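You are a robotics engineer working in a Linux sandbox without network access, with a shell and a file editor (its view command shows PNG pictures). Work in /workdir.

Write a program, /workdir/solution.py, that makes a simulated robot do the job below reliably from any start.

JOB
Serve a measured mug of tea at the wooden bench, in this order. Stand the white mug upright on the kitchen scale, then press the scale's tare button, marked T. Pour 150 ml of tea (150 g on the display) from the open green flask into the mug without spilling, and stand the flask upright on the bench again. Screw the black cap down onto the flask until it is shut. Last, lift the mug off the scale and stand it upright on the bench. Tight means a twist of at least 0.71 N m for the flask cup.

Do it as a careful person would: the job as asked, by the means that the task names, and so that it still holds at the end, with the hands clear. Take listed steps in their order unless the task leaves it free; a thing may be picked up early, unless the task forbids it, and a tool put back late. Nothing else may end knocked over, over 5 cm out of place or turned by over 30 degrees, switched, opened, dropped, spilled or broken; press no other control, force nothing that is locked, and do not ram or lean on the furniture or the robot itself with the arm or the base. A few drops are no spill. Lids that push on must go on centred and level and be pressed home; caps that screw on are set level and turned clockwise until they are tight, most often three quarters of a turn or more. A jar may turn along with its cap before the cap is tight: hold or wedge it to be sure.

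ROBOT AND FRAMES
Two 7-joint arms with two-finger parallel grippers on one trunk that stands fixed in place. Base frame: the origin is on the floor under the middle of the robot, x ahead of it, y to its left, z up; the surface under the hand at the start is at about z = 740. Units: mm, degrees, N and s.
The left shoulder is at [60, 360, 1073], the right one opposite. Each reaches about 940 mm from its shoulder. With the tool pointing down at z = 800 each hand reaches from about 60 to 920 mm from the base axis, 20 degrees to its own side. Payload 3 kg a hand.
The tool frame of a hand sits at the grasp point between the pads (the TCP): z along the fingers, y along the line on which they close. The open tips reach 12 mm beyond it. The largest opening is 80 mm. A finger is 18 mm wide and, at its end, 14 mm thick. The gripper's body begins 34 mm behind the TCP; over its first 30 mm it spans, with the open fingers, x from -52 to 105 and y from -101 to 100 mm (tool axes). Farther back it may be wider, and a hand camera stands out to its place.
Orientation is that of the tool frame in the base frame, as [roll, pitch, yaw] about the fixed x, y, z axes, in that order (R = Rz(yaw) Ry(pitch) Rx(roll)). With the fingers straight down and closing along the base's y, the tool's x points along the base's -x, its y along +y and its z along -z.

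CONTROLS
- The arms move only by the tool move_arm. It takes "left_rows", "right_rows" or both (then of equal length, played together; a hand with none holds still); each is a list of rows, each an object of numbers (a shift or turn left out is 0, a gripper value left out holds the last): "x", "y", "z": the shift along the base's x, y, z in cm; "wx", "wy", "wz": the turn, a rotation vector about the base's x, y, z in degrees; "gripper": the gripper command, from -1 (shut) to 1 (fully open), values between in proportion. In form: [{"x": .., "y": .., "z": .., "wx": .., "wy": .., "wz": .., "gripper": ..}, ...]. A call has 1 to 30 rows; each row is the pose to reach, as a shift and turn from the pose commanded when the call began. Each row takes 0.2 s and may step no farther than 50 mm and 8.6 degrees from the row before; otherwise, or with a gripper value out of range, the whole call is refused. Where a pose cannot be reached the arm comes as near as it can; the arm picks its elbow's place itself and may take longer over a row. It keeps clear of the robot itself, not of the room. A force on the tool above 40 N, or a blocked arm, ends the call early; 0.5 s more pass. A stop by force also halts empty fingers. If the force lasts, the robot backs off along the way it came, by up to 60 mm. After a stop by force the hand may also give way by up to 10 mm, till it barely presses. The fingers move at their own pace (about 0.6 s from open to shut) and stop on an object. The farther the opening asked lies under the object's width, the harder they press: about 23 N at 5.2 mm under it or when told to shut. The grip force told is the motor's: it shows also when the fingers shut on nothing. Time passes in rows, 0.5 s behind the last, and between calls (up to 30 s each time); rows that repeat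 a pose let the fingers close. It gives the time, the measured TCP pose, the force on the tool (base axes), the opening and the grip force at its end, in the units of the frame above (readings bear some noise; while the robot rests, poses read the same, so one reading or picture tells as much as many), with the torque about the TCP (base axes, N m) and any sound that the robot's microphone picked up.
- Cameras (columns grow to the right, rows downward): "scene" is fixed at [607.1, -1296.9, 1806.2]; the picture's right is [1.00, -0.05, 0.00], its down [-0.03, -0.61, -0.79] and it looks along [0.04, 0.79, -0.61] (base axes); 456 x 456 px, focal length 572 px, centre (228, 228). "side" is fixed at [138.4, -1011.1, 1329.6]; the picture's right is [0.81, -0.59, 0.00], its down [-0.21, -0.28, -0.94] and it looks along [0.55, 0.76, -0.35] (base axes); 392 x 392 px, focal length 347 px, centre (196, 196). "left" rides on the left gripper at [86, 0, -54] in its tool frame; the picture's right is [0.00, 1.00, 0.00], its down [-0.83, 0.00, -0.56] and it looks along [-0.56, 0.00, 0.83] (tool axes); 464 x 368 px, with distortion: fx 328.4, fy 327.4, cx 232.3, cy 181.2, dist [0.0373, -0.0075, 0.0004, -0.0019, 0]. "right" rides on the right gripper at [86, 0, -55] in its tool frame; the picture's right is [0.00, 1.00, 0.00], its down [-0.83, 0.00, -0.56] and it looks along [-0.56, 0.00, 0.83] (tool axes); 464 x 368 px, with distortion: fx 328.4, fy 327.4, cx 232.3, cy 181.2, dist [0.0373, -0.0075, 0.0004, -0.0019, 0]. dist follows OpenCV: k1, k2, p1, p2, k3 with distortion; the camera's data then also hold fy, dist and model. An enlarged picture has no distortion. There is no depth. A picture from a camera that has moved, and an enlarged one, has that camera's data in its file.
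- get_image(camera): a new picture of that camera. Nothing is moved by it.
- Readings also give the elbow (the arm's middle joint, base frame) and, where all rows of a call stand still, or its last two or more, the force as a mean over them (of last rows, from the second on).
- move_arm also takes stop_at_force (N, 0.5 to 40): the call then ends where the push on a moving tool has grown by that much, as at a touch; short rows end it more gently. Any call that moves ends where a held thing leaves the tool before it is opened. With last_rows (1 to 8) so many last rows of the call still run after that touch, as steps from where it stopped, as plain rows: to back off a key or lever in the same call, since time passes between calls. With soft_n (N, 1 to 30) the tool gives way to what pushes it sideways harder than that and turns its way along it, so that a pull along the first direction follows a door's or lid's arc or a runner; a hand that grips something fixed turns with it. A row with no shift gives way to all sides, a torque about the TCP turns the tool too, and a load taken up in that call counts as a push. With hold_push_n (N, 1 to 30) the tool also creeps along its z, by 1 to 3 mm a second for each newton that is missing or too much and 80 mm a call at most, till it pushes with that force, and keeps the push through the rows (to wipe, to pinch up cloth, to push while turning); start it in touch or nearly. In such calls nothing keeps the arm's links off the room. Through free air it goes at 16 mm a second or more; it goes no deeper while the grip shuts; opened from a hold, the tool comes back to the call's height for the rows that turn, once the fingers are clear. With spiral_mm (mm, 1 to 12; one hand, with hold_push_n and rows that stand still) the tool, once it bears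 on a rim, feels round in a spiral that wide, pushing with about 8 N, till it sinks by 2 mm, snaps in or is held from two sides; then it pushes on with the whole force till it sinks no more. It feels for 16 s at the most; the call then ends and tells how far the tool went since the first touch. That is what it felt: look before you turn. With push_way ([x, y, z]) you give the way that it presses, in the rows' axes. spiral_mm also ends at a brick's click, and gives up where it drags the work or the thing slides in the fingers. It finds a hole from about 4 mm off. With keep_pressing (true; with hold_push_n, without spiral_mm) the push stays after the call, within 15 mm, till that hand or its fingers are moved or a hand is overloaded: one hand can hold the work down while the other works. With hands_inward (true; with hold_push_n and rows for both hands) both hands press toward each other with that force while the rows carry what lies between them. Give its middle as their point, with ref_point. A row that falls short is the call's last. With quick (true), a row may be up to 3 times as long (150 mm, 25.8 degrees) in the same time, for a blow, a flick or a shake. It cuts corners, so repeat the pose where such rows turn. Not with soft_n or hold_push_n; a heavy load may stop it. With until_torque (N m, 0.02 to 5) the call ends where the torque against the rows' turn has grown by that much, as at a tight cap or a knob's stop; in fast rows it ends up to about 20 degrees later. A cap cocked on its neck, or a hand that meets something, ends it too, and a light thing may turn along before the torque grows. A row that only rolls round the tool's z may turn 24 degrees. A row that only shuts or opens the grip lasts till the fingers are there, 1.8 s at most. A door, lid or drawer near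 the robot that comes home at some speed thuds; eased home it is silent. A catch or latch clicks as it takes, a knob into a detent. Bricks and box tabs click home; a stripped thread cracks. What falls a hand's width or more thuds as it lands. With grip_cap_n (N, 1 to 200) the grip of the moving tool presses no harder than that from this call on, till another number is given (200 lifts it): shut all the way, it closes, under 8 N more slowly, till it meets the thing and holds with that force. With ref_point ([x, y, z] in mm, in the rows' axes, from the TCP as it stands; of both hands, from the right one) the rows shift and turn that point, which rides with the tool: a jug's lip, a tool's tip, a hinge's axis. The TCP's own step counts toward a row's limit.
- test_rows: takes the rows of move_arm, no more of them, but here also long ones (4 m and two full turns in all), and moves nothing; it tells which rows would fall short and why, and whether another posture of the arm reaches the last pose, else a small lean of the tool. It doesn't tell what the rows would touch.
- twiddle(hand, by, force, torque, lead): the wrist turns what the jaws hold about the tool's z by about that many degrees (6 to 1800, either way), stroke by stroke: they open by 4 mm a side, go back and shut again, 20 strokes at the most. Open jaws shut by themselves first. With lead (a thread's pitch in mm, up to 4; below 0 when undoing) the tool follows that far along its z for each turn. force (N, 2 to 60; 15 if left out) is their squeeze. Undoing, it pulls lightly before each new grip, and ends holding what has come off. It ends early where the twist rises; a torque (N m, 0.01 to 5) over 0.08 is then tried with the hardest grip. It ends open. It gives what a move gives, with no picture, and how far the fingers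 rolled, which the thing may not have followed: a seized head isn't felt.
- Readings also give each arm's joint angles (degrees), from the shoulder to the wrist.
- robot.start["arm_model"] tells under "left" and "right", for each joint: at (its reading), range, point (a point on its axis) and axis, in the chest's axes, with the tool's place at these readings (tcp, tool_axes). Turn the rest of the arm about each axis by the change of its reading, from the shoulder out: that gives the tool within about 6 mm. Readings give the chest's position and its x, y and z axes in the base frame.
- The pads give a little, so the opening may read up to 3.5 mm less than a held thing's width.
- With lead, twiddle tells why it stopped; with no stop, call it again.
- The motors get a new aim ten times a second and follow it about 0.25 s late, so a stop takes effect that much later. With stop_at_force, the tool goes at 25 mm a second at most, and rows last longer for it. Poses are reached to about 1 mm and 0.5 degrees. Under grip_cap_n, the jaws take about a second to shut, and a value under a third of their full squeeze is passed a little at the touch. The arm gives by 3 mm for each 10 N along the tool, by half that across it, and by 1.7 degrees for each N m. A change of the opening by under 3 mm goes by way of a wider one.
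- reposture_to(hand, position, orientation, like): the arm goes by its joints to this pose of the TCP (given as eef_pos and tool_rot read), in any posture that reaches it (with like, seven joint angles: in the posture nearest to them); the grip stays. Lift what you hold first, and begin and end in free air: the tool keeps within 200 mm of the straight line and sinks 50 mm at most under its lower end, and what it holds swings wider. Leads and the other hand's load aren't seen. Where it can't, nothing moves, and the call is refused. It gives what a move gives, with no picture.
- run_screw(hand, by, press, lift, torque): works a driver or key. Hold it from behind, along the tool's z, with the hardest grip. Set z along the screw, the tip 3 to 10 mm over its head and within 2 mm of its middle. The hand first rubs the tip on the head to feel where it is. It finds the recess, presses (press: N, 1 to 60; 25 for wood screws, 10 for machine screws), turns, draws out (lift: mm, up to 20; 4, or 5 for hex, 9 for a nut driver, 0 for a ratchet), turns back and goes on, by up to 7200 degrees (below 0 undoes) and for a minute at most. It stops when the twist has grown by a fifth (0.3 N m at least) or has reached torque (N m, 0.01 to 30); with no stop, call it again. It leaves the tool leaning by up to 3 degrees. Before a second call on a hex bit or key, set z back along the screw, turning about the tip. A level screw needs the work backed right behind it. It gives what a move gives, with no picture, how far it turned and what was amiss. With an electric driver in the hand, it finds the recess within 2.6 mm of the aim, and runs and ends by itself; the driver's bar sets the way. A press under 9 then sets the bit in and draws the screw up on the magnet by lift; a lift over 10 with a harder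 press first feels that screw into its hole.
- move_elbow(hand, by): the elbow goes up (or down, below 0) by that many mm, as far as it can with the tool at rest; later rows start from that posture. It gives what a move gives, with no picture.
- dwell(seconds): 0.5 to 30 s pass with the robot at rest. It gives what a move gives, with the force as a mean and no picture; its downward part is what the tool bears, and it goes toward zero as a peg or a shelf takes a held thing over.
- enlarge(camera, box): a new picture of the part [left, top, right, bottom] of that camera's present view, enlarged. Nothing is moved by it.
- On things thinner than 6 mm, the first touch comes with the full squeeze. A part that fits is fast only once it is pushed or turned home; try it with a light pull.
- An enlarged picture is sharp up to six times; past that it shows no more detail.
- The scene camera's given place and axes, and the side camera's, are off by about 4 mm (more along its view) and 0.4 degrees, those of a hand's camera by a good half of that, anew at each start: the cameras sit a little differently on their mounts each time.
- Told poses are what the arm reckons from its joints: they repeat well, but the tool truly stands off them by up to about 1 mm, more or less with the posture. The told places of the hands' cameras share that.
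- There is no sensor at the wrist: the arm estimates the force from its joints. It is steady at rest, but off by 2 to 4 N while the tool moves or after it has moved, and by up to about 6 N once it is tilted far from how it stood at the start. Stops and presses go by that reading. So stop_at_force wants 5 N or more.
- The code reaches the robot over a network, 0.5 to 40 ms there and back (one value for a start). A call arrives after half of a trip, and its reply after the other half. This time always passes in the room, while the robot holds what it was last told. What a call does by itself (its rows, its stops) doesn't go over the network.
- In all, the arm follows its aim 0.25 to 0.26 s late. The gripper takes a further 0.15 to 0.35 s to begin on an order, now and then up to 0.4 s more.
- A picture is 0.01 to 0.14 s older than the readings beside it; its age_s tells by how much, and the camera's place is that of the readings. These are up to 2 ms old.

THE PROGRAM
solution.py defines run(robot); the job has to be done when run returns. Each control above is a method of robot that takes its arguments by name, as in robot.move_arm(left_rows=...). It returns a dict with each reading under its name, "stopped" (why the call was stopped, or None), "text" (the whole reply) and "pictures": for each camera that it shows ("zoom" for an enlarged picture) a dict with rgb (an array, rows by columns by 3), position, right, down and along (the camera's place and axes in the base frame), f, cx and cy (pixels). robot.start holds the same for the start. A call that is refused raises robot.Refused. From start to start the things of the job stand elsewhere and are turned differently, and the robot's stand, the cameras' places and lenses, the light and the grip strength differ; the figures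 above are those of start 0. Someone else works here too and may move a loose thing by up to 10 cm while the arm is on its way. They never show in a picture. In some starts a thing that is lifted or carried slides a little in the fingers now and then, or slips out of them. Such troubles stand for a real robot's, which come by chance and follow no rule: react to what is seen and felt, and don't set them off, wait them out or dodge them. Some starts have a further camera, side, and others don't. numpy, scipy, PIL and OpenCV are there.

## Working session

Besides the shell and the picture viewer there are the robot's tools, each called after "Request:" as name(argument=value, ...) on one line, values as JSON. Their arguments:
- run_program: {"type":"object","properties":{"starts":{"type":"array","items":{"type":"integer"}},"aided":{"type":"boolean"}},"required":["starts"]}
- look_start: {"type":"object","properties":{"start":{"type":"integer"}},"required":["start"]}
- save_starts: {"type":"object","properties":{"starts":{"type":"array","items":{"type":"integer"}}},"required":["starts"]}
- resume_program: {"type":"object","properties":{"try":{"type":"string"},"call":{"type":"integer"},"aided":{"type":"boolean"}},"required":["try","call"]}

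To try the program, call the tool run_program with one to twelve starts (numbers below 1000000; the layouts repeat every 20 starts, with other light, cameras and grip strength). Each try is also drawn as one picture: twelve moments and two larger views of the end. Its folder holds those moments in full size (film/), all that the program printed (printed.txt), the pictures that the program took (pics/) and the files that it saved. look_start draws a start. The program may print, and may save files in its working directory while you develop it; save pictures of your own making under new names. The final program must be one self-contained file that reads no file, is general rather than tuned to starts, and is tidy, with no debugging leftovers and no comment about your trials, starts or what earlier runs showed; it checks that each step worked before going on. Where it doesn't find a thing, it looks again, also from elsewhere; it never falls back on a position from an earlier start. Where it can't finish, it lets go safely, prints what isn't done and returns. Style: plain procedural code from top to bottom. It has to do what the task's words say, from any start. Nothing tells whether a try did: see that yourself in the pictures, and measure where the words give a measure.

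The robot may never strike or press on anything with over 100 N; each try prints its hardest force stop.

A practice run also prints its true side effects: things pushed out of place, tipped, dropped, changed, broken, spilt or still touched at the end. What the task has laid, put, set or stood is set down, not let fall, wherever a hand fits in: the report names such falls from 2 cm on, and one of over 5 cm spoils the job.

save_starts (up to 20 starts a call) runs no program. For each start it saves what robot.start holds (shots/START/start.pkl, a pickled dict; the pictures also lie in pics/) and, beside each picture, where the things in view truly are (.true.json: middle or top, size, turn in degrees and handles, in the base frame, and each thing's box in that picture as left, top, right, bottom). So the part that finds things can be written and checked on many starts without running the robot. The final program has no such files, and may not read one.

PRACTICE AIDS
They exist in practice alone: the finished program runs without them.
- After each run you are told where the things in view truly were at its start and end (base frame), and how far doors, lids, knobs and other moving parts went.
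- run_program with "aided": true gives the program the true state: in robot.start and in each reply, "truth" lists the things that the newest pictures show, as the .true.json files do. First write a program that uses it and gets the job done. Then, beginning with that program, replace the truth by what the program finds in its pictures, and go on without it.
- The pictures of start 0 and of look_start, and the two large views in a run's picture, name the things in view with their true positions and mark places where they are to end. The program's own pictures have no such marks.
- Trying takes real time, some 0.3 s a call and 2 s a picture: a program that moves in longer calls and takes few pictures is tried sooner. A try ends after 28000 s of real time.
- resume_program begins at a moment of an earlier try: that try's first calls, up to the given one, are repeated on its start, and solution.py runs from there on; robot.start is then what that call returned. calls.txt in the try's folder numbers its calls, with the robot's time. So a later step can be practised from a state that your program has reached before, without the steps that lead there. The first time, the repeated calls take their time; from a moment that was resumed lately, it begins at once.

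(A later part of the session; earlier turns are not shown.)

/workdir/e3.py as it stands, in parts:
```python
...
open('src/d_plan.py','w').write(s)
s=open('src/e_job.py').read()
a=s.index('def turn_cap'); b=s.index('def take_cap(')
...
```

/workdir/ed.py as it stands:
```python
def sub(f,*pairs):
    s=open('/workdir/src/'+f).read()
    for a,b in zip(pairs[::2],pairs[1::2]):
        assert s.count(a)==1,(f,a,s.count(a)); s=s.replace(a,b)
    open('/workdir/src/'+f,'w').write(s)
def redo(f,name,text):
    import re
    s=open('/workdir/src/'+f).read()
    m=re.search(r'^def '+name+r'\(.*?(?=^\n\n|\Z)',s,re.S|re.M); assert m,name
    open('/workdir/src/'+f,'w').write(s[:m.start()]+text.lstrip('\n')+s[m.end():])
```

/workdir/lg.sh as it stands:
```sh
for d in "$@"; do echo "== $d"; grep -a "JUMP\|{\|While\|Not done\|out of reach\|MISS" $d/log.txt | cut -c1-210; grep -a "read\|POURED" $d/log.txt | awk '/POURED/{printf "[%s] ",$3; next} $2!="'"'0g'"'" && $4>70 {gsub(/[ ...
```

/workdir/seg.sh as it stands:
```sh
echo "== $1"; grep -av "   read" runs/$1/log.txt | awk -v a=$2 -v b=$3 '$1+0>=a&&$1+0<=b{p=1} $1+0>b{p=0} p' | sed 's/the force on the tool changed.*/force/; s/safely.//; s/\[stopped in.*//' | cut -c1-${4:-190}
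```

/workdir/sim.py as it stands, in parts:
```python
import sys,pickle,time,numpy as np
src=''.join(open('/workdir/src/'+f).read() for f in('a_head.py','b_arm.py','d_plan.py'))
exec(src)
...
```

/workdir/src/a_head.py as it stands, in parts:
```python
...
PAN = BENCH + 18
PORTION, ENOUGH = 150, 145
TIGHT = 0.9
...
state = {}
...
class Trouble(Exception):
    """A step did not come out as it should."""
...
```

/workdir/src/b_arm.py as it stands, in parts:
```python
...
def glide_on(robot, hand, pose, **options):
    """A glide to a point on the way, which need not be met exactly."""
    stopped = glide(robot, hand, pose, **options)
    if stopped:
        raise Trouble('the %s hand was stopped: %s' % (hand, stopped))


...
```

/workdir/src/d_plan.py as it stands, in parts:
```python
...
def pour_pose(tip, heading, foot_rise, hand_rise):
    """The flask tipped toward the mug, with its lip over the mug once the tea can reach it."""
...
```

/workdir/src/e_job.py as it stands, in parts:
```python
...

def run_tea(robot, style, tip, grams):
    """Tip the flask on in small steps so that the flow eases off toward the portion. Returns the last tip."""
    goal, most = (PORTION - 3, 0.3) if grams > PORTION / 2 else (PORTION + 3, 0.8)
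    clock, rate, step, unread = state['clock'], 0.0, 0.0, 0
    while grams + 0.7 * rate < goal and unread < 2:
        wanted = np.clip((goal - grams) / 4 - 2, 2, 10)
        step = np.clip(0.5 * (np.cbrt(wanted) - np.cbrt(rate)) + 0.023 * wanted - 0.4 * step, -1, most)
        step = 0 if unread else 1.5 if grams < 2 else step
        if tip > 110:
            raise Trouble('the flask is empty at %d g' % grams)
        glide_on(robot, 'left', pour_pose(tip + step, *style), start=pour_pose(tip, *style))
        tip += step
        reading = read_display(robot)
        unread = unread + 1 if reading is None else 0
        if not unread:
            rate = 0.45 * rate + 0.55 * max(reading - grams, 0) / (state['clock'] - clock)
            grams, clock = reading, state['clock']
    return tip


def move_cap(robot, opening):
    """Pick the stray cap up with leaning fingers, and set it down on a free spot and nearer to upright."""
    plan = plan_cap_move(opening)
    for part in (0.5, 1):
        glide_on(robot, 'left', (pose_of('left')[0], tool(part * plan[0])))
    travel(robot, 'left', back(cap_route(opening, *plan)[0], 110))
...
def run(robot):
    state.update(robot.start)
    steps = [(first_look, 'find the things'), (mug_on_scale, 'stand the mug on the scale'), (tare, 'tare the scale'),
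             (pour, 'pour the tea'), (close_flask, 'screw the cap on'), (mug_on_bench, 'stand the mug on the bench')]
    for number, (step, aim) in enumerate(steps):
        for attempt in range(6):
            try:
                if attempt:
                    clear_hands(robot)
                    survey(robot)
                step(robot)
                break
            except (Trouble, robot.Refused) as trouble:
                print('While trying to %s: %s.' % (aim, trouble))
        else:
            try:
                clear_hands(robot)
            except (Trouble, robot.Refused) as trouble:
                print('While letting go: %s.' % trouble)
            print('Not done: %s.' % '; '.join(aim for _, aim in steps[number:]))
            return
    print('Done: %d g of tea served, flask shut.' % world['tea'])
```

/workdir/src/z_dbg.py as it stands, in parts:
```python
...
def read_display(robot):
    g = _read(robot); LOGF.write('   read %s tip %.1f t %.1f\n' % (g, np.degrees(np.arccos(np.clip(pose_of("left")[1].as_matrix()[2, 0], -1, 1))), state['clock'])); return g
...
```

Request:
run_program(starts=[100,101,102,103,104,105,106,107,108,109,110,111], aided=true)

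```text
start 100: the program ran to its end; ended at 302 s after 275 calls; force stops 0; side effects: none; picture: runs/023_start100/film.png
truly, at the start (base frame, mm): mug middle [518.0, -269.0, 787.0], turned -147.0 degrees; kitchen scale pan top [798.0, -2.0, 758.0], turned -90.0 degrees; kitchen scale tare button middle [694.0, -57.0, 759.0], slid to -0.0 (shut 0.0, open 2.0); vacuum flask middle [779.0, 238.0, 866.0], turned 141.0 degrees; side bench top [740.0, 0.0, 740.0], turned 90.0 degrees; flask cup middle [620.0, 300.0, 773.0], turned 90.0 degrees
truly, at the end (base frame, mm): mug middle [742.0, -238.0, 787.0], turned 167.0 degrees; kitchen scale pan top [798.0, -2.0, 758.0], turned -90.0 degrees; kitchen scale tare button middle [694.0, -57.0, 759.0], slid to -0.0 (shut 0.0, open 2.0); vacuum flask middle [545.0, 120.0, 866.0], turned 130.0 degrees; side bench top [740.0, 0.0, 740.0], turned 90.0 degrees; flask cup middle [545.0, 120.0, 972.0], turned 67.0 degrees
truly, parts that move: kitchen scale tare button slides from 0 (shut) to 2 (open) mm: -0 at the start, -0 to 1.5 on the way, -0 at the end
POURED 154 83.51482824926649
CAP [5.12465160e+00 1.71450580e-01 1.98260215e+02]
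Done: 154 g of tea served, flask shut.

start 101: the program ran to its end; ended at 296 s after 254 calls; force stops 0; side effects: none; picture: runs/023_start101/film.png
truly, at the start (base frame, mm): mug middle [697.0, -223.0, 787.0], turned 100.0 degrees; kitchen scale pan top [913.0, -50.0, 758.0], turned -90.0 degrees; kitchen scale tare button middle [809.0, -105.0, 759.0], slid to -0.0 (shut 0.0, open 2.0); vacuum flask middle [688.0, 105.0, 866.0], turned 50.0 degrees; side bench top [790.0, 0.0, 740.0], turned 90.0 degrees; flask cup middle [670.0, 300.0, 773.0], turned 90.0 degrees
truly, at the end (base frame, mm): mug middle [762.0, -268.0, 787.0], turned 83.0 degrees; kitchen scale pan top [913.0, -50.0, 758.0], turned -90.0 degrees; kitchen scale tare button middle [809.0, -105.0, 759.0], slid to -0.0 (shut 0.0, open 2.0); vacuum flask middle [598.0, 101.0, 866.0], turned 52.0 degrees; side bench top [790.0, 0.0, 740.0], turned 90.0 degrees; flask cup middle [598.0, 101.0, 972.0], turned 85.0 degrees
truly, parts that move: kitchen scale tare button slides from 0 (shut) to 2 (open) mm: -0 at the start, -0 to 1.5 on the way, -0 at the end
POURED 149 83.24051604712182
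CAP [ -1.87860508   0.74107258 199.70859539]
Done: 149 g of tea served, flask shut.

start 102: the program ran to its end; ended at 305 s after 272 calls; force stops 0; side effects: none; picture: runs/023_start102/film.png
truly, at the start (base frame, mm): mug middle [634.0, -425.0, 787.0], turned -111.0 degrees; kitchen scale pan top [607.0, -100.0, 758.0], turned -90.0 degrees; kitchen scale tare button middle [503.0, -155.0, 759.0], slid to -0.0 (shut 0.0, open 2.0); vacuum flask middle [563.0, 118.0, 866.0], turned 141.0 degrees; side bench top [740.0, -50.0, 740.0], turned 90.0 degrees; flask cup middle [620.0, 250.0, 773.0], turned 90.0 degrees
truly, at the end (base frame, mm): mug middle [658.0, -319.0, 787.0], turned -3.0 degrees; kitchen scale pan top [607.0, -100.0, 758.0], turned -90.0 degrees; kitchen scale tare button middle [503.0, -155.0, 759.0], slid to -0.0 (shut 0.0, open 2.0); vacuum flask middle [525.0, 79.0, 866.0], turned 157.0 degrees; side bench top [740.0, -50.0, 740.0], turned 90.0 degrees; flask cup middle [525.0, 79.0, 972.0], turned 85.0 degrees
truly, parts that move: kitchen scale tare button slides from 0 (shut) to 2 (open) mm: -0 at the start, -0 to 1.5 on the way, -0 at the end
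POURED 155 82.80597700521236
CAP [  5.76063571   0.86590686 199.37638476]
Done: 155 g of tea served, flask shut.

start 103: the program ran to its end; ended at 635 s after 444 calls; force stops 0; side effects: none; picture: runs/023_start103/film.png
truly, at the start (base frame, mm): mug middle [793.0, -385.0, 787.0], turned -132.0 degrees; kitchen scale pan top [904.0, -100.0, 758.0], turned -90.0 degrees; kitchen scale tare button middle [800.0, -155.0, 759.0], slid to -0.0 (shut 0.0, open 2.0); vacuum flask middle [689.0, -26.0, 866.0], turned -163.0 degrees; side bench top [790.0, -50.0, 740.0], turned 90.0 degrees
truly, at the end (base frame, mm): mug middle [760.0, -337.0, 787.0], turned -86.0 degrees; kitchen scale pan top [904.0, -100.0, 758.0], turned -90.0 degrees; kitchen scale tare button middle [800.0, -155.0, 759.0], slid to -0.0 (shut 0.0, open 2.0); vacuum flask middle [597.0, 40.0, 866.0], turned -166.0 degrees; side bench top [790.0, -50.0, 740.0], turned 90.0 degrees; flask cup middle [597.0, 40.0, 972.0], turned -61.0 degrees
truly, parts that move: kitchen scale tare button slides from 0 (shut) to 2 (open) mm: -0 at the start, -0 to 1.4 on the way, -0 at the end
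POURED 151 83.57779490119188
While trying to screw the cap on: the cap has slipped out of the fingers.
While trying to screw the cap on: the cap has slipped out of the fingers.
While trying to screw the cap on: the cap has slipped out of the fingers.
CAP [-2.49537335e+00  1.16965670e-01  1.99269361e+02]
Done: 151 g of tea served, flask shut.

start 104: the program ran to its end; ended at 317 s after 274 calls; force stops 0; side effects: none; picture: runs/023_start104/film.png
truly, at the start (base frame, mm): mug middle [632.0, -248.0, 787.0], turned -167.0 degrees; kitchen scale pan top [848.0, -104.0, 758.0], turned -90.0 degrees; kitchen scale tare button middle [744.0, -159.0, 759.0], slid to -0.0 (shut 0.0, open 2.0); vacuum flask middle [910.0, 166.0, 866.0], turned -107.0 degrees; side bench top [790.0, 0.0, 740.0], turned 90.0 degrees; flask cup middle [670.0, 300.0, 773.0], turned 90.0 degrees
truly, at the end (base frame, mm): mug middle [743.0, -318.0, 787.0], turned 164.0 degrees; kitchen scale pan top [848.0, -104.0, 758.0], turned -90.0 degrees; kitchen scale tare button middle [744.0, -159.0, 759.0], slid to -0.0 (shut 0.0, open 2.0); vacuum flask middle [604.0, 79.0, 866.0], turned -111.0 degrees; side bench top [790.0, 0.0, 740.0], turned 90.0 degrees; flask cup middle [604.0, 79.0, 972.0], turned 84.0 degrees
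truly, parts that move: kitchen scale tare button slides from 0 (shut) to 2 (open) mm: -0 at the start, -0 to 1.5 on the way, -0 at the end
While trying to stand the mug on the scale: the mug has moved by 51 mm.
POURED 154 83.83172766520609
CAP [  4.73062958  -0.39935667 197.91084611]
Done: 154 g of tea served, flask shut.

start 105: the program ran to its end; ended at 303 s after 266 calls; force stops 0; side effects: none; picture: runs/023_start105/film.png
truly, at the start (base frame, mm): mug middle [535.0, -341.0, 787.0], turned 52.0 degrees; kitchen scale pan top [798.0, -165.0, 758.0], turned -90.0 degrees; kitchen scale tare button middle [694.0, -220.0, 759.0], slid to -0.0 (shut 0.0, open 2.0); vacuum flask middle [507.0, 217.0, 866.0], turned 15.0 degrees; side bench top [740.0, -50.0, 740.0], turned 90.0 degrees; flask cup middle [620.0, 250.0, 773.0], turned 90.0 degrees
truly, at the end (base frame, mm): mug middle [778.0, -399.0, 787.0], turned 9.0 degrees; kitchen scale pan top [798.0, -165.0, 758.0], turned -90.0 degrees; kitchen scale tare button middle [694.0, -220.0, 759.0], slid to -0.0 (shut 0.0, open 2.0); vacuum flask middle [559.0, 40.0, 866.0], turned -10.0 degrees; side bench top [740.0, -50.0, 740.0], turned 90.0 degrees; flask cup middle [559.0, 40.0, 972.0], turned 79.0 degrees
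truly, parts that move: kitchen scale tare button slides from 0 (shut) to 2 (open) mm: -0 at the start, -0 to 1.4 on the way, -0 at the end
POURED 151 83.37380942951944
CAP [ -1.50476538  -0.60890621 198.92169574]
Done: 151 g of tea served, flask shut.

start 106: the program ran to its end; ended at 336 s after 266 calls; force stops 0; side effects: none; picture: runs/023_start106/film.png
truly, at the start (base frame, mm): mug middle [514.0, -222.0, 787.0], turned -127.0 degrees; kitchen scale pan top [739.0, -150.0, 758.0], turned -90.0 degrees; kitchen scale tare button middle [635.0, -205.0, 759.0], slid to -0.0 (shut 0.0, open 2.0); vacuum flask middle [688.0, 50.0, 866.0], turned -159.0 degrees; side bench top [540.0, -100.0, 740.0], turned 90.0 degrees; flask cup middle [420.0, 200.0, 773.0], turned 90.0 degrees
truly, at the end (base frame, mm): mug middle [663.0, -395.0, 787.0], turned 158.0 degrees; kitchen scale pan top [739.0, -150.0, 758.0], turned -90.0 degrees; kitchen scale tare button middle [635.0, -205.0, 759.0], slid to -0.0 (shut 0.0, open 2.0); vacuum flask middle [498.0, -3.0, 866.0], turned -164.0 degrees; side bench top [540.0, -100.0, 740.0], turned 90.0 degrees; flask cup middle [498.0, -3.0, 972.0], turned 119.0 degrees
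truly, parts that move: kitchen scale tare button slides from 0 (shut) to 2 (open) mm: -0 at the start, -0 to 1.5 on the way, -0 at the end
POURED 156 84.414786764229
CAP [ -2.26358668  -0.49689036 199.55057248]
Done: 156 g of tea served, flask shut.

start 107: the program ran to its end; ended at 322 s after 280 calls; force stops 0; side effects: none; picture: runs/023_start107/film.png
truly, at the start (base frame, mm): mug middle [513.0, -250.0, 787.0], turned 135.0 degrees; kitchen scale pan top [667.0, 0.0, 758.0], turned -90.0 degrees; kitchen scale tare button middle [563.0, -55.0, 759.0], slid to -0.0 (shut 0.0, open 2.0); vacuum flask middle [574.0, 157.0, 866.0], turned -19.0 degrees; side bench top [740.0, 50.0, 740.0], turned 90.0 degrees; flask cup middle [620.0, 350.0, 773.0], turned 90.0 degrees
truly, at the end (base frame, mm): mug middle [665.0, -236.0, 787.0], turned 155.0 degrees; kitchen scale pan top [667.0, 0.0, 758.0], turned -90.0 degrees; kitchen scale tare button middle [563.0, -55.0, 759.0], slid to -0.0 (shut 0.0, open 2.0); vacuum flask middle [541.0, 158.0, 866.0], turned 0.0 degrees; side bench top [740.0, 50.0, 740.0], turned 90.0 degrees; flask cup middle [541.0, 158.0, 972.0], turned 77.0 degrees
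truly, parts that move: kitchen scale tare button slides from 0 (shut) to 2 (open) mm: -0 at the start, -0 to 1.6 on the way, -0 at the end
While trying to stand the mug on the scale: the mug has moved by 59 mm.
POURED 153 83.58144124467354
CAP [ -1.27943686   0.3027494  199.18742488]
Done: 153 g of tea served, flask shut.

start 108: the program ran to its end; ended at 297 s after 265 calls; force stops 0; side effects: none; picture: runs/023_start108/film.png
truly, at the start (base frame, mm): mug middle [636.0, -486.0, 787.0], turned -74.0 degrees; kitchen scale pan top [798.0, -107.0, 758.0], turned -90.0 degrees; kitchen scale tare button middle [694.0, -162.0, 759.0], slid to -0.0 (shut 0.0, open 2.0); vacuum flask middle [794.0, 78.0, 866.0], turned -103.0 degrees; side bench top [740.0, 0.0, 740.0], turned 90.0 degrees; flask cup middle [620.0, 300.0, 773.0], turned 90.0 degrees
truly, at the end (base frame, mm): mug middle [775.0, -325.0, 787.0], turned -29.0 degrees; kitchen scale pan top [798.0, -107.0, 758.0], turned -90.0 degrees; kitchen scale tare button middle [694.0, -162.0, 759.0], slid to -0.0 (shut 0.0, open 2.0); vacuum flask middle [556.0, 77.0, 866.0], turned -93.0 degrees; side bench top [740.0, 0.0, 740.0], turned 90.0 degrees; flask cup middle [556.0, 77.0, 972.0], turned 86.0 degrees
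truly, parts that move: kitchen scale tare button slides from 0 (shut) to 2 (open) mm: -0 at the start, -0 to 1.4 on the way, -0 at the end
POURED 150 83.18227685348306
CAP [ -3.39921306   0.40509533 199.29173748]
Done: 150 g of tea served, flask shut.

start 109: the program ran to its end; ended at 308 s after 267 calls; force stops 0; side effects: none; picture: runs/023_start109/film.png
truly, at the start (base frame, mm): mug middle [644.0, -428.0, 787.0], turned -10.0 degrees; kitchen scale pan top [722.0, -100.0, 758.0], turned -90.0 degrees; kitchen scale tare button middle [618.0, -155.0, 759.0], slid to -0.0 (shut 0.0, open 2.0); vacuum flask middle [656.0, 134.0, 866.0], turned -6.0 degrees; side bench top [790.0, -50.0, 740.0], turned 90.0 degrees
truly, at the end (base frame, mm): mug middle [737.0, -316.0, 787.0], turned 21.0 degrees; kitchen scale pan top [722.0, -100.0, 758.0], turned -90.0 degrees; kitchen scale tare button middle [618.0, -155.0, 759.0], slid to -0.0 (shut 0.0, open 2.0); vacuum flask middle [578.0, 56.0, 866.0], turned -8.0 degrees; side bench top [790.0, -50.0, 740.0], turned 90.0 degrees; flask cup middle [578.0, 56.0, 972.0], turned 83.0 degrees
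truly, parts that move: kitchen scale tare button slides from 0 (shut) to 2 (open) mm: -0 at the start, -0 to 1.5 on the way, -0 at the end
POURED 158 83.45013256324444
CAP [ -1.38692466   0.36211052 199.18144236]
Done: 158 g of tea served, flask shut.

start 110: the program ran to its end; ended at 367 s after 290 calls; force stops 0; side effects: none; picture: runs/023_start110/film.png
truly, at the start (base frame, mm): mug middle [700.0, -450.0, 787.0], turned -136.0 degrees; kitchen scale pan top [798.0, -42.0, 758.0], turned -90.0 degrees; kitchen scale tare button middle [694.0, -97.0, 759.0], slid to -0.0 (shut 0.0, open 2.0); vacuum flask middle [639.0, 132.0, 866.0], turned -15.0 degrees; side bench top [740.0, 50.0, 740.0], turned 90.0 degrees; flask cup middle [620.0, 350.0, 773.0], turned 90.0 degrees
truly, at the end (base frame, mm): mug middle [746.0, -290.0, 787.0], turned -141.0 degrees; kitchen scale pan top [798.0, -42.0, 758.0], turned -90.0 degrees; kitchen scale tare button middle [694.0, -97.0, 759.0], slid to -0.0 (shut 0.0, open 2.0); vacuum flask middle [543.0, 123.0, 866.0], turned 3.0 degrees; side bench top [740.0, 50.0, 740.0], turned 90.0 degrees; flask cup middle [543.0, 123.0, 972.0], turned 70.0 degrees
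truly, parts that move: kitchen scale tare button slides from 0 (shut) to 2 (open) mm: -0 at the start, -0 to 1.5 on the way, -0 at the end
POURED 157 83.39440238183883
CAP [2.63244164e+00 1.59819587e-01 1.99076120e+02]
While trying to stand the mug on the bench: the mug has slid in the fingers.
Done: 157 g of tea served, flask shut.

start 111: the program ran to its end; ended at 317 s after 259 calls; force stops 0; side effects: none; picture: runs/023_start111/film.png
truly, at the start (base frame, mm): mug middle [668.0, -366.0, 787.0], turned 116.0 degrees; kitchen scale pan top [712.0, -50.0, 758.0], turned -90.0 degrees; kitchen scale tare button middle [608.0, -105.0, 759.0], slid to -0.0 (shut 0.0, open 2.0); vacuum flask middle [722.0, 329.0, 866.0], turned -33.0 degrees; side bench top [740.0, 0.0, 740.0], turned 90.0 degrees; flask cup middle [620.0, 300.0, 773.0], turned 90.0 degrees
truly, at the end (base frame, mm): mug middle [705.0, -276.0, 787.0], turned 156.0 degrees; kitchen scale pan top [712.0, -50.0, 758.0], turned -90.0 degrees; kitchen scale tare button middle [608.0, -105.0, 759.0], slid to -0.0 (shut 0.0, open 2.0); vacuum flask middle [538.0, 124.0, 866.0], turned -63.0 degrees; side bench top [740.0, 0.0, 740.0], turned 90.0 degrees; flask cup middle [538.0, 124.0, 972.0], turned 79.0 degrees
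truly, parts that move: kitchen scale tare button slides from 0 (shut) to 2 (open) mm: -0 at the start, -0 to 1.6 on the way, -0 at the end
POURED 153 82.60374860661749
CAP [-3.04695255e+00  3.16655472e-02  1.99482117e+02]
Done: 153 g of tea served, flask shut.
```

```bash
cd /workdir; sh lg.sh runs/023_start1* 2>&1 | cut -c1-700
```

```text
== runs/023_start100
300@74.1 300@74.1 0@74.1 53s@r 0@74.1 54s@r 0@74.1 0@70.7 0@72.0 0@73.7 0@75.2 0@76.7 0@78.1 0@79.6 0@81.4 10@82.8 26@82.4 34@82.8 42@82.8 48@82.8 53@83.1 59@83.1 65@83.4 71@83.8 79@83.8 85@84.1 92@84.2 98@84.6 106@84.6 111@85.0 119@85.0 124@85.0 129@85.0 132@85.0 135@85.0 138@85.0 140@85.0 142@84.7 144@84.7 144@84.7 145@84.7 146@84.7 147@85.0 143@85.0 144@85.0 146@85.5 149@85.4 152@85.4 122s@r 154@79.4 124s@r 154@79.4 [154] 130s@r 132s@r 155s@l 158s@l pic@close_flask/ready_cap 161s@l 162s@l 

| 22,42,23#15 | -8,-1,6#64 | 0,0,5#226 | 20,43,23#260 
== runs/023_start101
   JUMP cap [597. 101. 976.] -> [601. 103. 975.] yaw -73.0 tilt 1
   JUMP cap [601. 103. 975.] -> [599. 101. 972.] yaw 84.0 tilt 0
300@74.0 300@74.0 0@74.0 54s@r 0@74.0 54s@r 0@74.0 0@70.8 0@72.2 0@73.7 0@75.2 0@76.6 0@78.5 0@79.9 0@81.3 14@82.7 33@82.7 45@82.8 54@82.8 61@82.8 66@82.8 71@83.1 77@83.1 82@83.4 88@83.8 95@84.1 103@84.1 109@84.5 117@84.5 122@84.5 128@84.5 131@84.5 134@84.5 138@84.5 140@84.5 142@84.5 143@84.5 144@84.5 144@84.5 144@84.5 145@84.5 146@84.9 147@84.9 151@85.0 121s@r 149@79.2 122s@r 149@79.2 [149] 129s@r 130s@r 156s@l pic@close_flask/ready_cap 160s@l 

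| 16,52,38#15 | -9,-0,6#60 | 0,1,5#206 | 19,51,37#238 
== runs/023_start102
   JUMP flask [520.  79. 867.] -> [525.  79. 867.] yaw 159.0 tilt 1
   JUMP cap [520.  79. 974.] -> [524.  79. 972.] yaw 91.0 tilt 1
300@74.0 300@73.9 0@74.0 53s@r 0@74.0 54s@r 0@74.0 0@71.0 0@72.6 0@73.9 0@75.2 0@77.0 0@78.4 0@80.0 3@81.7 21@81.7 29@81.7 35@81.7 40@81.7 44@82.2 52@82.5 59@82.5 65@82.5 69@83.0 76@83.0 82@83.4 89@83.4 94@84.2 106@84.2 114@84.2 119@84.2 124@84.2 129@84.2 132@84.2 135@84.2 138@84.2 140@84.2 141@84.2 143@84.2 144@84.2 144@84.2 145@84.2 146@84.2 141@84.2 142@84.2 143@84.7 144@84.7 147@84.7 149@84.7 151@84.7 153@84.7 125s@r 155@78.8 126s@r 155@78.9 [155] 134s@r 135s@r 158s@l 160s@l pic@close_flask/ready_cap 164s@l 165s@l 

| -8,-49,30#14 | -9,-0,5#59 -16,1,6#179 | -1,-0,6#224 | -17,-38,21#256 
== runs/023_start103
PRINT While trying to screw the cap on: the cap has slipped out of the fingers.
241 251s close_flask/ready_cap/move_cap l p=683,260,878 F=-2,0,0 w=80.1 q=-1,35,4,97,25,63,-131 [left hand out of reach, approached as far as the arm can: row 1]
249 262s close_flask/ready_cap/move_cap l p=654,216,811 F=-0,0,-0 w=73.4 q=3,39,6,103,28,54,-132 IN=-19,1,14 tilt=90 [left hand out of reach, approached as far as the arm can: row 1]
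251 265s close_flask/ready_cap/move_cap l p=676,297,820 F=-2,-1,0 w=73.4 q=12,33,-7,112,7,36,-126 IN=-19,1,14 tilt=118 [left hand out of reach, approached as far as the arm can: row 1]
253 267s close_flask/ready_cap/move_cap l p=688,349,826 F=0,-0,2 w=73.4 q=15,32,-14,118,-26,20,-104 IN=-18,1,15 tilt=138 [left hand out of reach, approached as far as the arm can: row 1]
255 270s close_flask/ready_cap/move_cap l p=682,342,829 F=-0,-3,2 w=73.4 q=25,33,-22,118,-74,23,-54 IN=-19,1,15 tilt=160 [left hand out of reach, approached as far as the arm can: row 1]
257 273s close_flask/ready_cap/move_cap l p=676,336,828 F=-1,-2,1 w=73.4 q=29,35,-18,118,-96,43,-30 IN=-18,-0,14 tilt=178 [left hand out of reach, approached as far as the arm can: row 1]
270 301s close_flask/ready_cap/move_cap l p=625,339,898 F=1,-2,1 w=80.1 q=1,15,-0,141,-8,-4,6 [left hand out of reach, approached as far as the arm can: row 1]
276 310s close_flask/ready_cap/move_cap l p=677,338,830 F=1,-1,1 w=73.1 q=1,31,-0,129,-7,-8,6 IN=11,1,24 tilt=180 [left hand out of reach, approached as far as the arm can: row 1]
278 315s close_flask/ready_cap/move_cap l p=683,329,829 F=0,-1,1 w=58.1 q=-18,35,21,110,-19,39,-65 IN=26,-0,56 tilt=180 [left hand out of reach, approached as far as the arm can: row 1]
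PRINT While trying to screw the cap on: the cap has slipped out of the fingers.
294 347s close_flask/ready_cap/move_cap l p=679,408,897 F=0,-0,-1 w=80.1 q=-23,29,13,106,26,54,-119 [left hand out of reach, approached as far as the arm can: row 1]
300 356s close_flask/ready_cap/move_cap l p=677,356,830 F=0,-1,1 w=73.4 q=-20,35,16,109,28,44,-118 IN=10,-0,25 tilt=180 [left hand out of reach, approached as far as the arm can: row 1]
302 359s close_flask/ready_cap/move_cap l p=676,337,829 F=-0,-1,1 w=73.4 q=-2,32,4,112,-3,36,-112 IN=10,-0,25 tilt=152 [left hand out of reach, approached as far as the arm can: row 1]
304 361s close_flask/ready_cap/move_cap l p=669,327,825 F=1,-2,1 w=73.4 q=17,30,-14,121,-29,20,-99 IN=10,-0,25 tilt=132 [left hand out of reach, approached as far as the arm can: row 1]
306 364s close_flask/ready_cap/move_cap l p=665,323,816 F=-0,-2,1 w=73.4 q=26,33,-20,120,-77,25,-50 IN=10,-1,25 tilt=110 [left hand out of reach, approached as far as the arm can: row 1]
308 366s close_flask/ready_cap/move_cap l p=663,321,808 F=-1,-2,2 w=73.4 q=28,36,-14,119,-98,46,-27 IN=10,-0,26 tilt=90 [left hand out of reach, approached as far as the arm can: row 1]
321 396s close_flask/ready_cap/move_cap l p=731,399,878 F=-0,-0,1 w=79.6 q=-8,48,-0,73,19,81,-145 [left hand out of reach, approached as far as the arm can: row 1]
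   JUMP cap [682. 340. 777.] -> [679. 343. 776.] yaw 138.0 tilt 90
328 406s close_flask/ready_cap/move_cap l p=694,356,811 F=0,-0,-1 w=73.6 q=-5,46,0,87,20,68,-146 IN=-15,-1,13 tilt=90 [left hand out of reach, approached as far as the arm can: row 1]
330 409s close_flask/ready_cap/move_cap l p=691,353,821 F=1,-1,0 w=73.6 q=8,35,-8,108,8,37,-136 IN=-15,-1,13 tilt=63 [left hand out of reach, approached as far as the arm can: row 1]
332 411s close_flask/ready_cap/move_cap l p=688,349,825 F=-0,-1,2 w=73.6 q=19,33,-17,118,-21,20,-108 IN=-15,-1,13 tilt=42 [left hand out of reach, approached as far as the arm can: row 1]
334 414s close_flask/ready_cap/move_cap l p=682,342,830 F=-1,-1,1 w=73.6 q=25,33,-22,118,-74,24,-55 IN=-15,-1,14 tilt=21 [left hand out of reach, approached as far as the arm can: row 1]
PRINT While trying to screw the cap on: the cap has slipped out of the fingers.
353 453s close_flask/ready_cap/move_cap l p=616,250,877 F=0,-2,2 w=79.6 q=25,18,-13,130,-52,23,100 [left hand out of reach, approached as far as the arm can: row 1]
359 462s close_flask/ready_cap/move_cap l p=655,284,810 F=0,-1,2 w=74.1 q=22,32,-16,122,-56,16,103 IN=-18,-1,16 tilt=90 [left hand out of reach, approached as far as the arm can: row 1]
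361 467s close_flask/ready_cap/move_cap l p=669,341,821 F=1,-1,1 w=74.1 q=-19,34,21,113,-19,36,-48 IN=-18,-2,15 tilt=62 [left hand out of reach, approached as far as the arm can: row 1]
363 471s close_flask/ready_cap/move_cap l p=687,348,827 F=-0,-0,1 w=74.1 q=-15,33,17,115,-53,30,-87 IN=-18,-2,15 tilt=42 [left hand out of reach, approached as far as the arm can: row 1]
365 473s close_flask/ready_cap/move_cap l p=682,342,828 F=-0,-2,2 w=74.1 q=2,31,4,117,-86,34,-52 IN=-18,-1,15 tilt=20 [left hand out of reach, approached as far as the arm can: row 1]
367 476s close_flask/ready_cap/move_cap l p=676,336,829 F=-0,-2,2 w=74.1 q=12,33,0,119,-102,52,-31 IN=-19,-1,16 tilt=5 [left hand out of reach, approached as far as the arm can: row 1]
   JUMP cap [679. 340. 777.] -> [679. 341. 773.] yaw -41.0 tilt 0
   JUMP cap [600.  39. 976.] -> [596.  40. 976.] yaw -52.0 tilt 0
   JUMP flask [596.  40. 867.] -> [600.  41. 867.] yaw -157.0 tilt 2
   JUMP cap [596.  40. 976.] -> [603.  41. 975.] yaw 151.0 tilt 2
   JUMP cap [603.  41. 975.] -> [598.  40. 972.] yaw -55.0 tilt 0
300@74.1 300@74.1 0@74.1 54s@r 0@74.1 55s@r 0@74.1 0@70.6 0@72.2 0@73.7 0@75.3 0@76.7 0@78.3 0@79.8 0@81.3 14@82.9 35@82.4 43@82.4 50@82.4 56@83.0 66@83.0 72@83.0 77@83.0 82@83.6 89@83.6 94@83.9 101@84.6 112@84.6 119@84.6 125@84.6 129@84.6 132@84.6 135@84.6 137@84.6 139@84.6 141@84.6 142@84.6 144@84.6 144@84.6 145@84.6 146@84.6 147@84.6 147@85.0 148@85.0 149@85.1 152@85.1 130s@r 151@79.8 131s@r 151@79.8 [151] 138s@r 139s@r 165s@l 167s@l pic@close_flask/ready_cap 171s@l 172s@l 237s@l 238s@l pic@close_flask/ready_cap 240s@l 242s@l 245s@l 247s@l 250s@l 251s@l pic@close_flask/ready_cap/move_cap 25

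| 26,-50,27#14 | -9,0,6#62 -12,-1,6#64 | 1,0,7#218 16,-58,163#220 -18,1,14#248 11,1,24#275 22,3,53#277 26,-0,56#278 10,-0,25#299 -15,-1,13#327 -62,22,0#335 -19,-1,15#358 -0,1,6#398 | 15,-55,32#429 
== runs/023_start104
   JUMP mug [ 632. -248.  787.] -> [ 647. -297.  787.] yaw -166.0 tilt 0
PRINT While trying to stand the mug on the scale: the mug has moved by 51 mm.
   JUMP mug [ 649. -300.  787.] -> [ 656. -323.  787.] yaw -165.0 tilt 0
300@73.8 300@73.8 0@73.8 69s@r 0@73.8 70s@r 0@73.8 0@70.6 0@72.1 0@73.6 0@75.0 0@76.5 0@78.0 0@79.5 0@80.7 10@82.5 25@82.5 34@82.5 40@82.5 46@83.1 54@82.8 58@83.5 68@83.4 74@83.4 78@84.0 87@84.0 93@84.3 100@84.3 106@84.6 113@84.9 119@84.8 124@84.8 128@84.8 132@84.8 135@84.8 138@84.8 140@84.8 143@84.8 145@84.8 146@84.8 143@84.8 142@84.8 143@85.0 144@85.0 145@85.2 147@85.2 149@85.2 151@85.2 153@85.2 141s@r 154@79.9 142s@r 154@79.9 [154] 149s@r 150s@r 176s@l pic@close_flask/ready_cap 180s@l 

| 19,44,26#23 | -8,1,5#68 | -0,-1,6#228 | 22,41,23#259 
== runs/023_start105
   JUMP cap [561.  40. 976.] -> [557.  39. 976.] yaw 84.0 tilt 0
   JUMP cap [557.  39. 976.] -> [562.  41. 975.] yaw -74.0 tilt 1
   JUMP cap [562.  41. 975.] -> [559.  40. 972.] yaw 84.0 tilt 0
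300@73.9 300@74.0 0@74.0 51s@r 0@74.0 52s@r 0@74.0 0@70.2 0@72.0 0@73.5 0@74.9 0@76.4 0@78.1 0@79.4 0@81.2 10@82.6 28@82.2 35@82.2 41@82.2 46@82.5 53@82.6 57@82.9 64@83.7 76@83.6 84@83.6 89@83.6 94@83.7 98@84.0 104@84.4 112@84.4 116@84.4 121@85.0 129@84.9 133@84.9 137@84.9 141@84.6 143@84.6 145@84.2 146@84.2 146@84.3 147@84.3 147@84.2 148@85.0 149@84.8 151@84.8 153@84.8 123s@r 151@79.4 124s@r 151@79.4 [151] 131s@r 132s@r 157s@l 159s@l pic@close_flask/ready_cap 162s@l 164s@l 

| -17,39,21#15 | -8,-1,6#60 | -0,1,6#217 | -18,40,21#251 
== runs/023_start106
   JUMP cap [497.   0. 976.] -> [501.   0. 975.] yaw -35.0 tilt 1
   JUMP cap [501.   0. 975.] -> [498.   0. 972.] yaw 121.0 tilt 0
300@73.7 300@73.7 0@73.7 55s@r 0@73.7 56s@r 0@73.7 0@70.5 0@72.1 0@73.6 0@75.1 0@76.6 0@78.1 0@79.6 0@81.1 10@82.5 24@82.4 32@82.5 38@82.4 43@83.1 53@83.1 59@83.1 65@83.4 72@83.4 76@84.1 85@84.3 95@84.3 101@84.3 106@84.5 111@84.9 118@84.9 122@84.9 126@84.9 129@84.9 132@85.2 136@85.2 140@85.2 143@85.2 146@85.2 149@84.9 146@84.9 146@84.9 147@84.9 147@84.9 148@85.3 149@85.3 149@85.5 152@85.9 128s@r 156@80.6 129s@r 156@80.6 [156] 137s@r 138s@r 163s@l 164s@l pic@close_flask/ready_cap 168s@l 169s@l 

| 16,43,21#16 14,44,26#20 | -9,1,6#59 | 0,-0,6#218 | 17,41,22#250 17,41,26#254 
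== runs/023_start107
   JUMP mug [ 513. -250.  787.] -> [ 549. -296.  788.] yaw 137.0 tilt 0
PRINT While trying to stand the mug on the scale: the mug has moved by 59 mm.
   JUMP mug [ 549. -297.  787.] -> [ 573. -327.  787.] yaw 137.0 tilt 0
   JUMP cap [542. 158. 976.] -> [536. 157. 976.] yaw 81.0 tilt 1
   JUMP flask [538. 158. 867.] -> [544. 160. 867.] yaw 0.0 tilt 2
   JUMP cap [536. 157. 976.] -> [547. 161. 975.] yaw -76.0 tilt 2
   JUMP cap [547. 161. 975.] -> [541. 158. 972.] yaw 82.0 tilt 0
300@73.7 300@73.7 0@73.7 72s@r 0@73.7 73s@r 0@73.7 0@70.6 0@72.4 0@73.5 0@75.3 0@76.7 0@78.3 0@79.9 0@81.1 3@82.8 23@82.8 33@82.8 40@82.8 46@83.1 53@83.1 58@83.7 67@83.7 72@83.7 78@84.0 84@84.1 90@84.5 98@84.6 103@84.6 108@85.4 121@85.4 127@85.4 132@85.4 136@85.1 138@85.1 139@84.6 139@84.6 140@84.9 136@84.9 136@84.9 137@85.5 138@85.5 142@85.5 145@85.5 147@85.5 149@85.5 151@85.5 152@85.5 141s@r 153@79.5 142s@r 153@79.5 [153] 149s@r 150s@r 175s@l pic@close_flask/ready_cap 178s@l 179s@l 

| 13,48,21#26 | -8,0,6#74 | 0,-0,6#231 | 14,46,21#265 
== runs/023_start108
300@74.1 300@74.1 0@74.1 55s@r 0@74.1 56s@r 0@74.1 0@70.8 0@72.4 0@74.0 0@75.5 0@77.1 0@78.4 0@79.9 0@81.3 12@82.9 35@82.6 43@82.6 51@82.6 56@82.9 64@82.9 69@83.0 74@83.0 78@83.7 87@83.7 93@83.8 100@83.8 104@84.6 115@84.6 121@84.6 126@84.6 131@84.6 134@84.6 137@84.6 139@84.3 140@84.3 141@84.3 142@84.3 142@84.3 143@84.5 144@84.5 145@84.5 146@84.5 146@85.1 148@85.1 151@85.1 122s@r 150@79.2 122s@r 150@79.2 [150] 130s@r 130s@r 156s@l 158s@l pic@close_flask/ready_cap 161s@l 162s@l 

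| -9,-48,29#14 | -8,0,5#62 | -0,0,6#217 | -10,-44,29#250 
== runs/023_start109
   JUMP cap [578.  59. 976.] -> [582.  59. 975.] yaw -70.0 tilt 1
   JUMP cap [582.  59. 975.] -> [579.  59. 972.] yaw 83.0 tilt 0
300@74.1 300@74.0 0@74.0 52s@r 0@74.1 54s@r 0@74.0 0@70.7 0@72.2 0@73.7 0@75.4 0@76.7 0@78.4 0@80.0 0@81.6 19@82.8 37@82.8 48@82.8 56@82.8 63@82.8 67@82.8 71@83.4 80@83.7 88@83.7 94@83.7 98@84.5 109@84.5 116@84.5 121@84.5 125@84.5 128@84.7 132@84.7 136@84.7 140@84.7 143@84.7 146@84.7 148@84.4 149@84.4 146@84.4 146@84.4 146@84.7 147@84.9 148@84.9 148@85.2 151@85.5 155@85.4 126s@r 158@79.7 127s@r 158@79.8 [158] 134s@r 135s@r 159s@l 161s@l pic@close_flask/ready_cap 164s@l 166s@l 

| -18,41,22#14 | -8,-0,6#61 | -1,-0,5#220 | -17,41,21#252 
== runs/023_start110
PRINT While trying to stand the mug on the bench: the mug has slid in the fingers.
300@74.1 300@74.1 0@74.1 55s@r 0@74.1 56s@r 0@74.1 0@70.6 0@72.2 0@73.7 0@75.4 0@76.8 0@78.4 0@79.9 0@81.4 12@82.8 32@82.8 44@82.8 53@82.8 59@82.8 65@82.8 70@82.8 73@83.4 81@83.7 88@83.7 94@84.2 102@84.2 109@84.6 116@84.6 122@84.6 126@84.6 131@84.6 134@84.6 138@84.6 140@84.6 142@84.6 144@84.6 145@84.6 145@84.6 142@84.6 142@84.6 143@85.4 145@85.4 150@85.4 154@85.4 125s@r 157@79.1 126s@r 157@79.1 [157] 134s@r 135s@r 161s@l 164s@l pic@close_flask/ready_cap 167s@l 168s@l 

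| 15,-45,22#14 | -9,-0,5#63 -13,-0,8#171 | -1,0,5#215 | 15,-47,21#247 13,-46,38#249 | 13,-46,38#251 | 15,-45,22#274 
== runs/023_start111
   JUMP cap [536. 121. 976.] -> [541. 122. 975.] yaw -71.0 tilt 1
   JUMP cap [541. 122. 975.] -> [538. 122. 972.] yaw 79.0 tilt 0
300@73.9 300@73.9 0@73.9 54s@r 0@73.9 55s@r 0@73.9 0@70.9 0@72.5 0@74.1 0@75.7 0@76.9 0@78.3 0@80.1 2@81.7 20@81.7 29@81.7 36@81.7 42@81.7 46@82.3 54@82.3 60@82.3 65@83.0 75@83.0 81@83.0 86@83.0 91@83.7 100@83.6 105@83.7 109@84.3 119@84.3 124@84.3 129@84.3 133@84.3 137@84.3 140@84.0 141@84.0 141@84.0 138@84.0 138@84.0 138@84.3 139@84.9 143@84.9 147@84.9 151@84.8 125s@r 153@78.4 126s@r 153@78.4 [153] 133s@r 134s@r 158s@l 160s@l pic@close_flask/ready_cap 163s@l 164s@l 

| 13,48,21#14 | -9,0,6#58 | 0,0,6#211 | 15,45,22#244 
```

```bash
cd /workdir && cat > e4.py <<'EOF'
from ed import *
redo('e_job.py','run_tea','''
def run_tea(robot, style, tip, grams):
    """Tip the flask on in small steps so that the flow eases off toward the portion. Returns the last tip."""
    settled = grams > PORTION / 2
    clock, rate, step, unread = state['clock'], 0.0, 0.0, 0
    while unread < 2:
        # The display reads a few grams high until it has settled once.
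        goal, most = (PORTION - 2, 0.3) if settled else (PORTION + 3, 0.8)
        if grams + 0.7 * rate >= goal:
            break
        if tip > 110:
            raise Trouble('the flask is empty at %d g' % grams)
        wanted = np.clip((goal - grams) / 4 - 2, 2, 10)
        step = np.clip(0.5 * (np.cbrt(wanted) - np.cbrt(rate)) + 0.023 * wanted - 0.4 * step, -1, most)
        step = 0 if unread else 1.5 if grams < 2 else step
        glide_on(robot, 'left', pour_pose(tip + step, *style), start=pour_pose(tip, *style))
        tip += step
        reading = read_display(robot)
        unread = unread + 1 if reading is None else 0
        if not unread:
            settled = settled or PORTION / 2 < reading < grams - 1
            rate = 0.45 * rate + 0.55 * max(reading - grams, 0) / (state['clock'] - clock)
            grams, clock = reading, state['clock']
    return tip
''')
sub('a_head.py',"PORTION, ENOUGH = 150, 145","PORTION, ENOUGH = 150, 147")
sub('e_job.py',"for attempt in range(6):","for attempt in range(10):")
EOF
python e4.py
sh seg.sh 023_start107 230 250 330; grep -n "" runs/023_start107/calls.txt | sed -n 238,246p | cut -c1-200
```

```text
== 023_start107
230 210s close_flask/take_cap/take/grip l p=620,351,779 F=0,-0,2 w=73.6 q=1,31,-0,124,1,25,-0
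231 211s close_flask/take_cap/lift/move l p=620,350,809 F=-0,-1,-1 w=73.6 q=1,27,-0,124,1,28,-0 IN=0,-0,6 tilt=0
232 pic left close_flask/take_cap/lift/check_load/check_load
   LOAD cap s=0.38 [1.5 0.  0. ]
233 214s close_flask/seat_cap/travel l p=620,350,1089 F=-1,-1,-0 w=73.6 q=1,1,-0,114,0,64,-0 IN=-1,-0,6 tilt=0
234 217s close_flask/seat_cap/travel l p=542,159,1088 F=-1,-0,-0 w=73.6 q=12,-5,10,122,0,63,-1 IN=-0,-1,5 tilt=1
235 218s close_flask/seat_cap/travel/move l p=542,158,1053 F=-1,-0,-0 w=73.6 q=12,-3,10,125,1,58,-0 IN=0,-0,6 tilt=0
236 219s close_flask/seat_cap/grip l p=542,158,1052 F=-1,0,-0 w=73.3 q=12,-3,10,125,1,58,-0 IN=0,-1,6 tilt=0
237 pic left close_flask/seat_cap/check_load/check_load
   LOAD cap s=0.48 [3. 0. 0.]
238 pic left close_flask/seat_cap
   MEASURE cap s=0.42 [ 542.4  158.5 1013.2] e=[0.4 0.5 0.2]
239 220s close_flask/seat_cap/move l p=542,158,1040 F=-1,0,1 w=73.3 q=12,-2,10,126,1,56,-1 IN=0,-0,6 tilt=0
240 221s close_flask/seat_cap/move l p=541,160,1039 F=-1,0,1 w=73.3 q=12,-3,10,127,1,56,-0 IN=-1,-0,6 tilt=0
241 222s close_flask/seat_cap/move l p=542,158,1040 F=-2,0,0 w=73.3 q=12,-2,11,126,0,56,-0 IN=0,-0,6 tilt=1
242 226s close_flask/seat_cap l p=542,159,982 F=-1,-1,2 w=73.3 q=12,2,11,130,-0,48,0 IN=-0,-0,6 tilt=0 [stopped: stopped in row 17 (left hand): force
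243 227s close_flask/seat_cap l p=542,158,982 F=-3,0,10 w=73.3 q=12,2,11,130,-0,48,0 IN=-0,-0,6 tilt=0
244 229s close_flask/tighten l p=544,159,983 F=0,4,11 w=73.1 q=13,2,10,130,-1,48,38
   JUMP cap [542. 158. 976.] -> [536. 157. 976.] yaw 81.0 tilt 1
245 234s close_flask/tighten l p=542,157,981 F=-6,-2,8 w=72.8 q=9,3,14,129,-1,49,-119
   JUMP flask [538. 158. 867.] -> [544. 160. 867.] yaw 0.0 tilt 2
   JUMP cap [536. 157. 976.] -> [547. 161. 975.] yaw -76.0 tilt 2
246 257s close_flask/tighten l p=543,158,980 F=-2,-0,1 w=80.1 q=9,3,14,130,1,48,-128 [stopped: the twist at the wrist rose to the torque asked for] [fingers rolled: 206.0] [strokes: 3]
   JUMP cap [547. 161. 975.] -> [541. 158. 972.] yaw 82.0 tilt 0
247 269s close_flask/tighten l p=542,159,980 F=-1,-0,0 w=80.1 q=9,3,14,130,1,48,-132 [stopped: the twist at the wrist rose to the torque asked for] [fingers rolled: 1.0] [strokes: 2]
248 270s close_flask/let_go/grip l p=542,159,980 F=-1,-0,0 w=80.1 q=9,3,14,130,1,48,-132
249 272s close_flask/let_go l p=543,160,1059 F=-1,-1,0 w=80.1 q=8,-3,14,124,2,60,-133
250 pic left close_flask
   MEASURE cap s=0.57 [540.8 159.  939.2] e=[-0.2  1.   0.2]
PRINT CAP [ -1.27943686   0.3027494  199.18742488]
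238:238 219.1 s get_image
239:239 220.2 s move_arm
240:240 220.9 s move_arm
241:241 221.7 s move_arm
242:242 225.7 s move_arm
243:243 227.4 s move_arm
244:244 228.9 s move_arm
245:245 233.5 s move_arm
246:246 257.4 s twiddle
```

```bash
cd /workdir && cat > solution.py <<'EOF'
import numpy as np
def run(robot):
    def show(tag, r):
        T = {t['name']: t for t in r.get('truth', [])}
        yaw = [T[n]['yaw'] if n in T else None for n in ('flask cup', 'vacuum flask')]
        print(tag, 'rot %.1f' % r['left_tool_rot'][2], 'Tl', r['left_torque'][2], 'Tr', r['right_torque'][2], yaw, r.get('heard', ''), r['stopped'] or '')
    show('start', robot.start)
    show('grip', robot.move_arm(left_rows=[{'gripper': -1}] * 4))
    for k in range(14):
        r = robot.move_arm(left_rows=[{'wz': -0.5}, {'wz': -1}, {'wz': -1}, {'wz': -1}]); show('fwd', r)
        if abs(r['left_torque'][2]) > 1.9: break
    for k in range(14):
        r = robot.move_arm(left_rows=[{'wz': 0.75}, {'wz': 1.5}, {'wz': 1.5}, {'wz': 1.5}]); show('back', r)
EOF
```

```text
(no output)
```

Request:
resume_program(try="023_start107", call=247, aided=true)

```text
start 107: the program ran to its end; ended at 306 s after 28 calls; force stops 0; side effects: flask is still touched; flask/cap is still touched; picture: runs/024_start107/film.png
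truly, at the start (base frame, mm): mug middle [513.0, -250.0, 787.0], turned 135.0 degrees; kitchen scale pan top [667.0, 0.0, 758.0], turned -90.0 degrees; kitchen scale tare button middle [563.0, -55.0, 759.0], slid to -0.0 (shut 0.0, open 2.0); vacuum flask middle [574.0, 157.0, 866.0], turned -19.0 degrees; side bench top [740.0, 50.0, 740.0], turned 90.0 degrees; flask cup middle [620.0, 350.0, 773.0], turned 90.0 degrees
truly, at the end (base frame, mm): mug middle [658.0, 9.0, 805.0], turned 135.0 degrees; kitchen scale pan top [667.0, 0.0, 758.0], turned -90.0 degrees; kitchen scale tare button middle [563.0, -55.0, 759.0], slid to -0.0 (shut 0.0, open 2.0); vacuum flask middle [541.0, 159.0, 867.0], turned -4.0 degrees; side bench top [740.0, 50.0, 740.0], turned 90.0 degrees; flask cup middle [541.0, 158.0, 972.0], turned 83.0 degrees; kitchen scale middle [649.0, 0.0, 749.0], turned -90.0 degrees
truly, parts that move: kitchen scale tare button slides from 0 (shut) to 2 (open) mm: -0 at the start, -0 to 1.6 on the way, -0 at the end
start rot 26.0 Tl 0.03 Tr 0.25 [77.0, 0.0]  the twist at the wrist rose to the torque asked for
grip rot 26.0 Tl 0.04 Tr 0.15 [77.0, 0.0]  
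fwd rot 25.4 Tl 0.47 Tr -0.3 [77.0, -1.0]  
fwd rot 24.9 Tl 0.62 Tr -0.32 [76.0, -2.0]  
fwd rot 24.3 Tl 1.1 Tr -0.8 [76.0, -2.0]  
fwd rot 24.1 Tl 1.2 Tr -0.94 [75.0, -2.0]  
fwd rot 23.3 Tl 1.44 Tr -0.96 [75.0, -3.0]  
fwd rot 22.4 Tl 1.44 Tr -1.14 [74.0, -4.0]  
fwd rot 21.6 Tl 1.57 Tr -1.17 [73.0, -5.0]  
fwd rot 20.8 Tl 1.74 Tr -1.31 [72.0, -6.0]  
fwd rot 20.1 Tl 1.64 Tr -1.31 [71.0, -6.0]  
fwd rot 18.3 Tl 1.41 Tr -1.03 [70.0, -8.0]  
fwd rot 17.8 Tl 1.54 Tr -1.18 [69.0, -9.0]  
fwd rot 17.0 Tl 1.84 Tr -1.51 [68.0, -9.0]  
fwd rot 16.5 Tl 2.12 Tr -1.79 [68.0, -10.0]  
back rot 17.3 Tl 1.65 Tr -1.46 [69.0, -9.0]  
back rot 18.0 Tl 1.2 Tr -0.96 [69.0, -8.0]  
back rot 18.7 Tl 0.71 Tr -0.59 [70.0, -8.0]  
back rot 19.4 Tl 0.28 Tr -0.14 [71.0, -7.0]  
back rot 20.2 Tl -0.16 Tr 0.25 [72.0, -6.0]  
back rot 21.0 Tl -0.57 Tr 0.67 [72.0, -5.0]  
back rot 21.6 Tl -0.96 Tr 1.07 [73.0, -5.0]  
back rot 22.5 Tl -1.39 Tr 1.49 [74.0, -4.0]  
back rot 23.8 Tl -1.4 Tr 1.41 [75.0, -4.0]  
back rot 25.2 Tl -1.3 Tr 1.41 [77.0, -4.0]  
back rot 26.9 Tl -1.36 Tr 1.6 [78.0, -4.0]  
back rot 28.3 Tl -1.27 Tr 1.58 [80.0, -4.0]  
back rot 30.1 Tl -1.09 Tr 1.21 [82.0, -4.0]  
back rot 31.7 Tl -1.05 Tr 1.27 [83.0, -4.0]
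```

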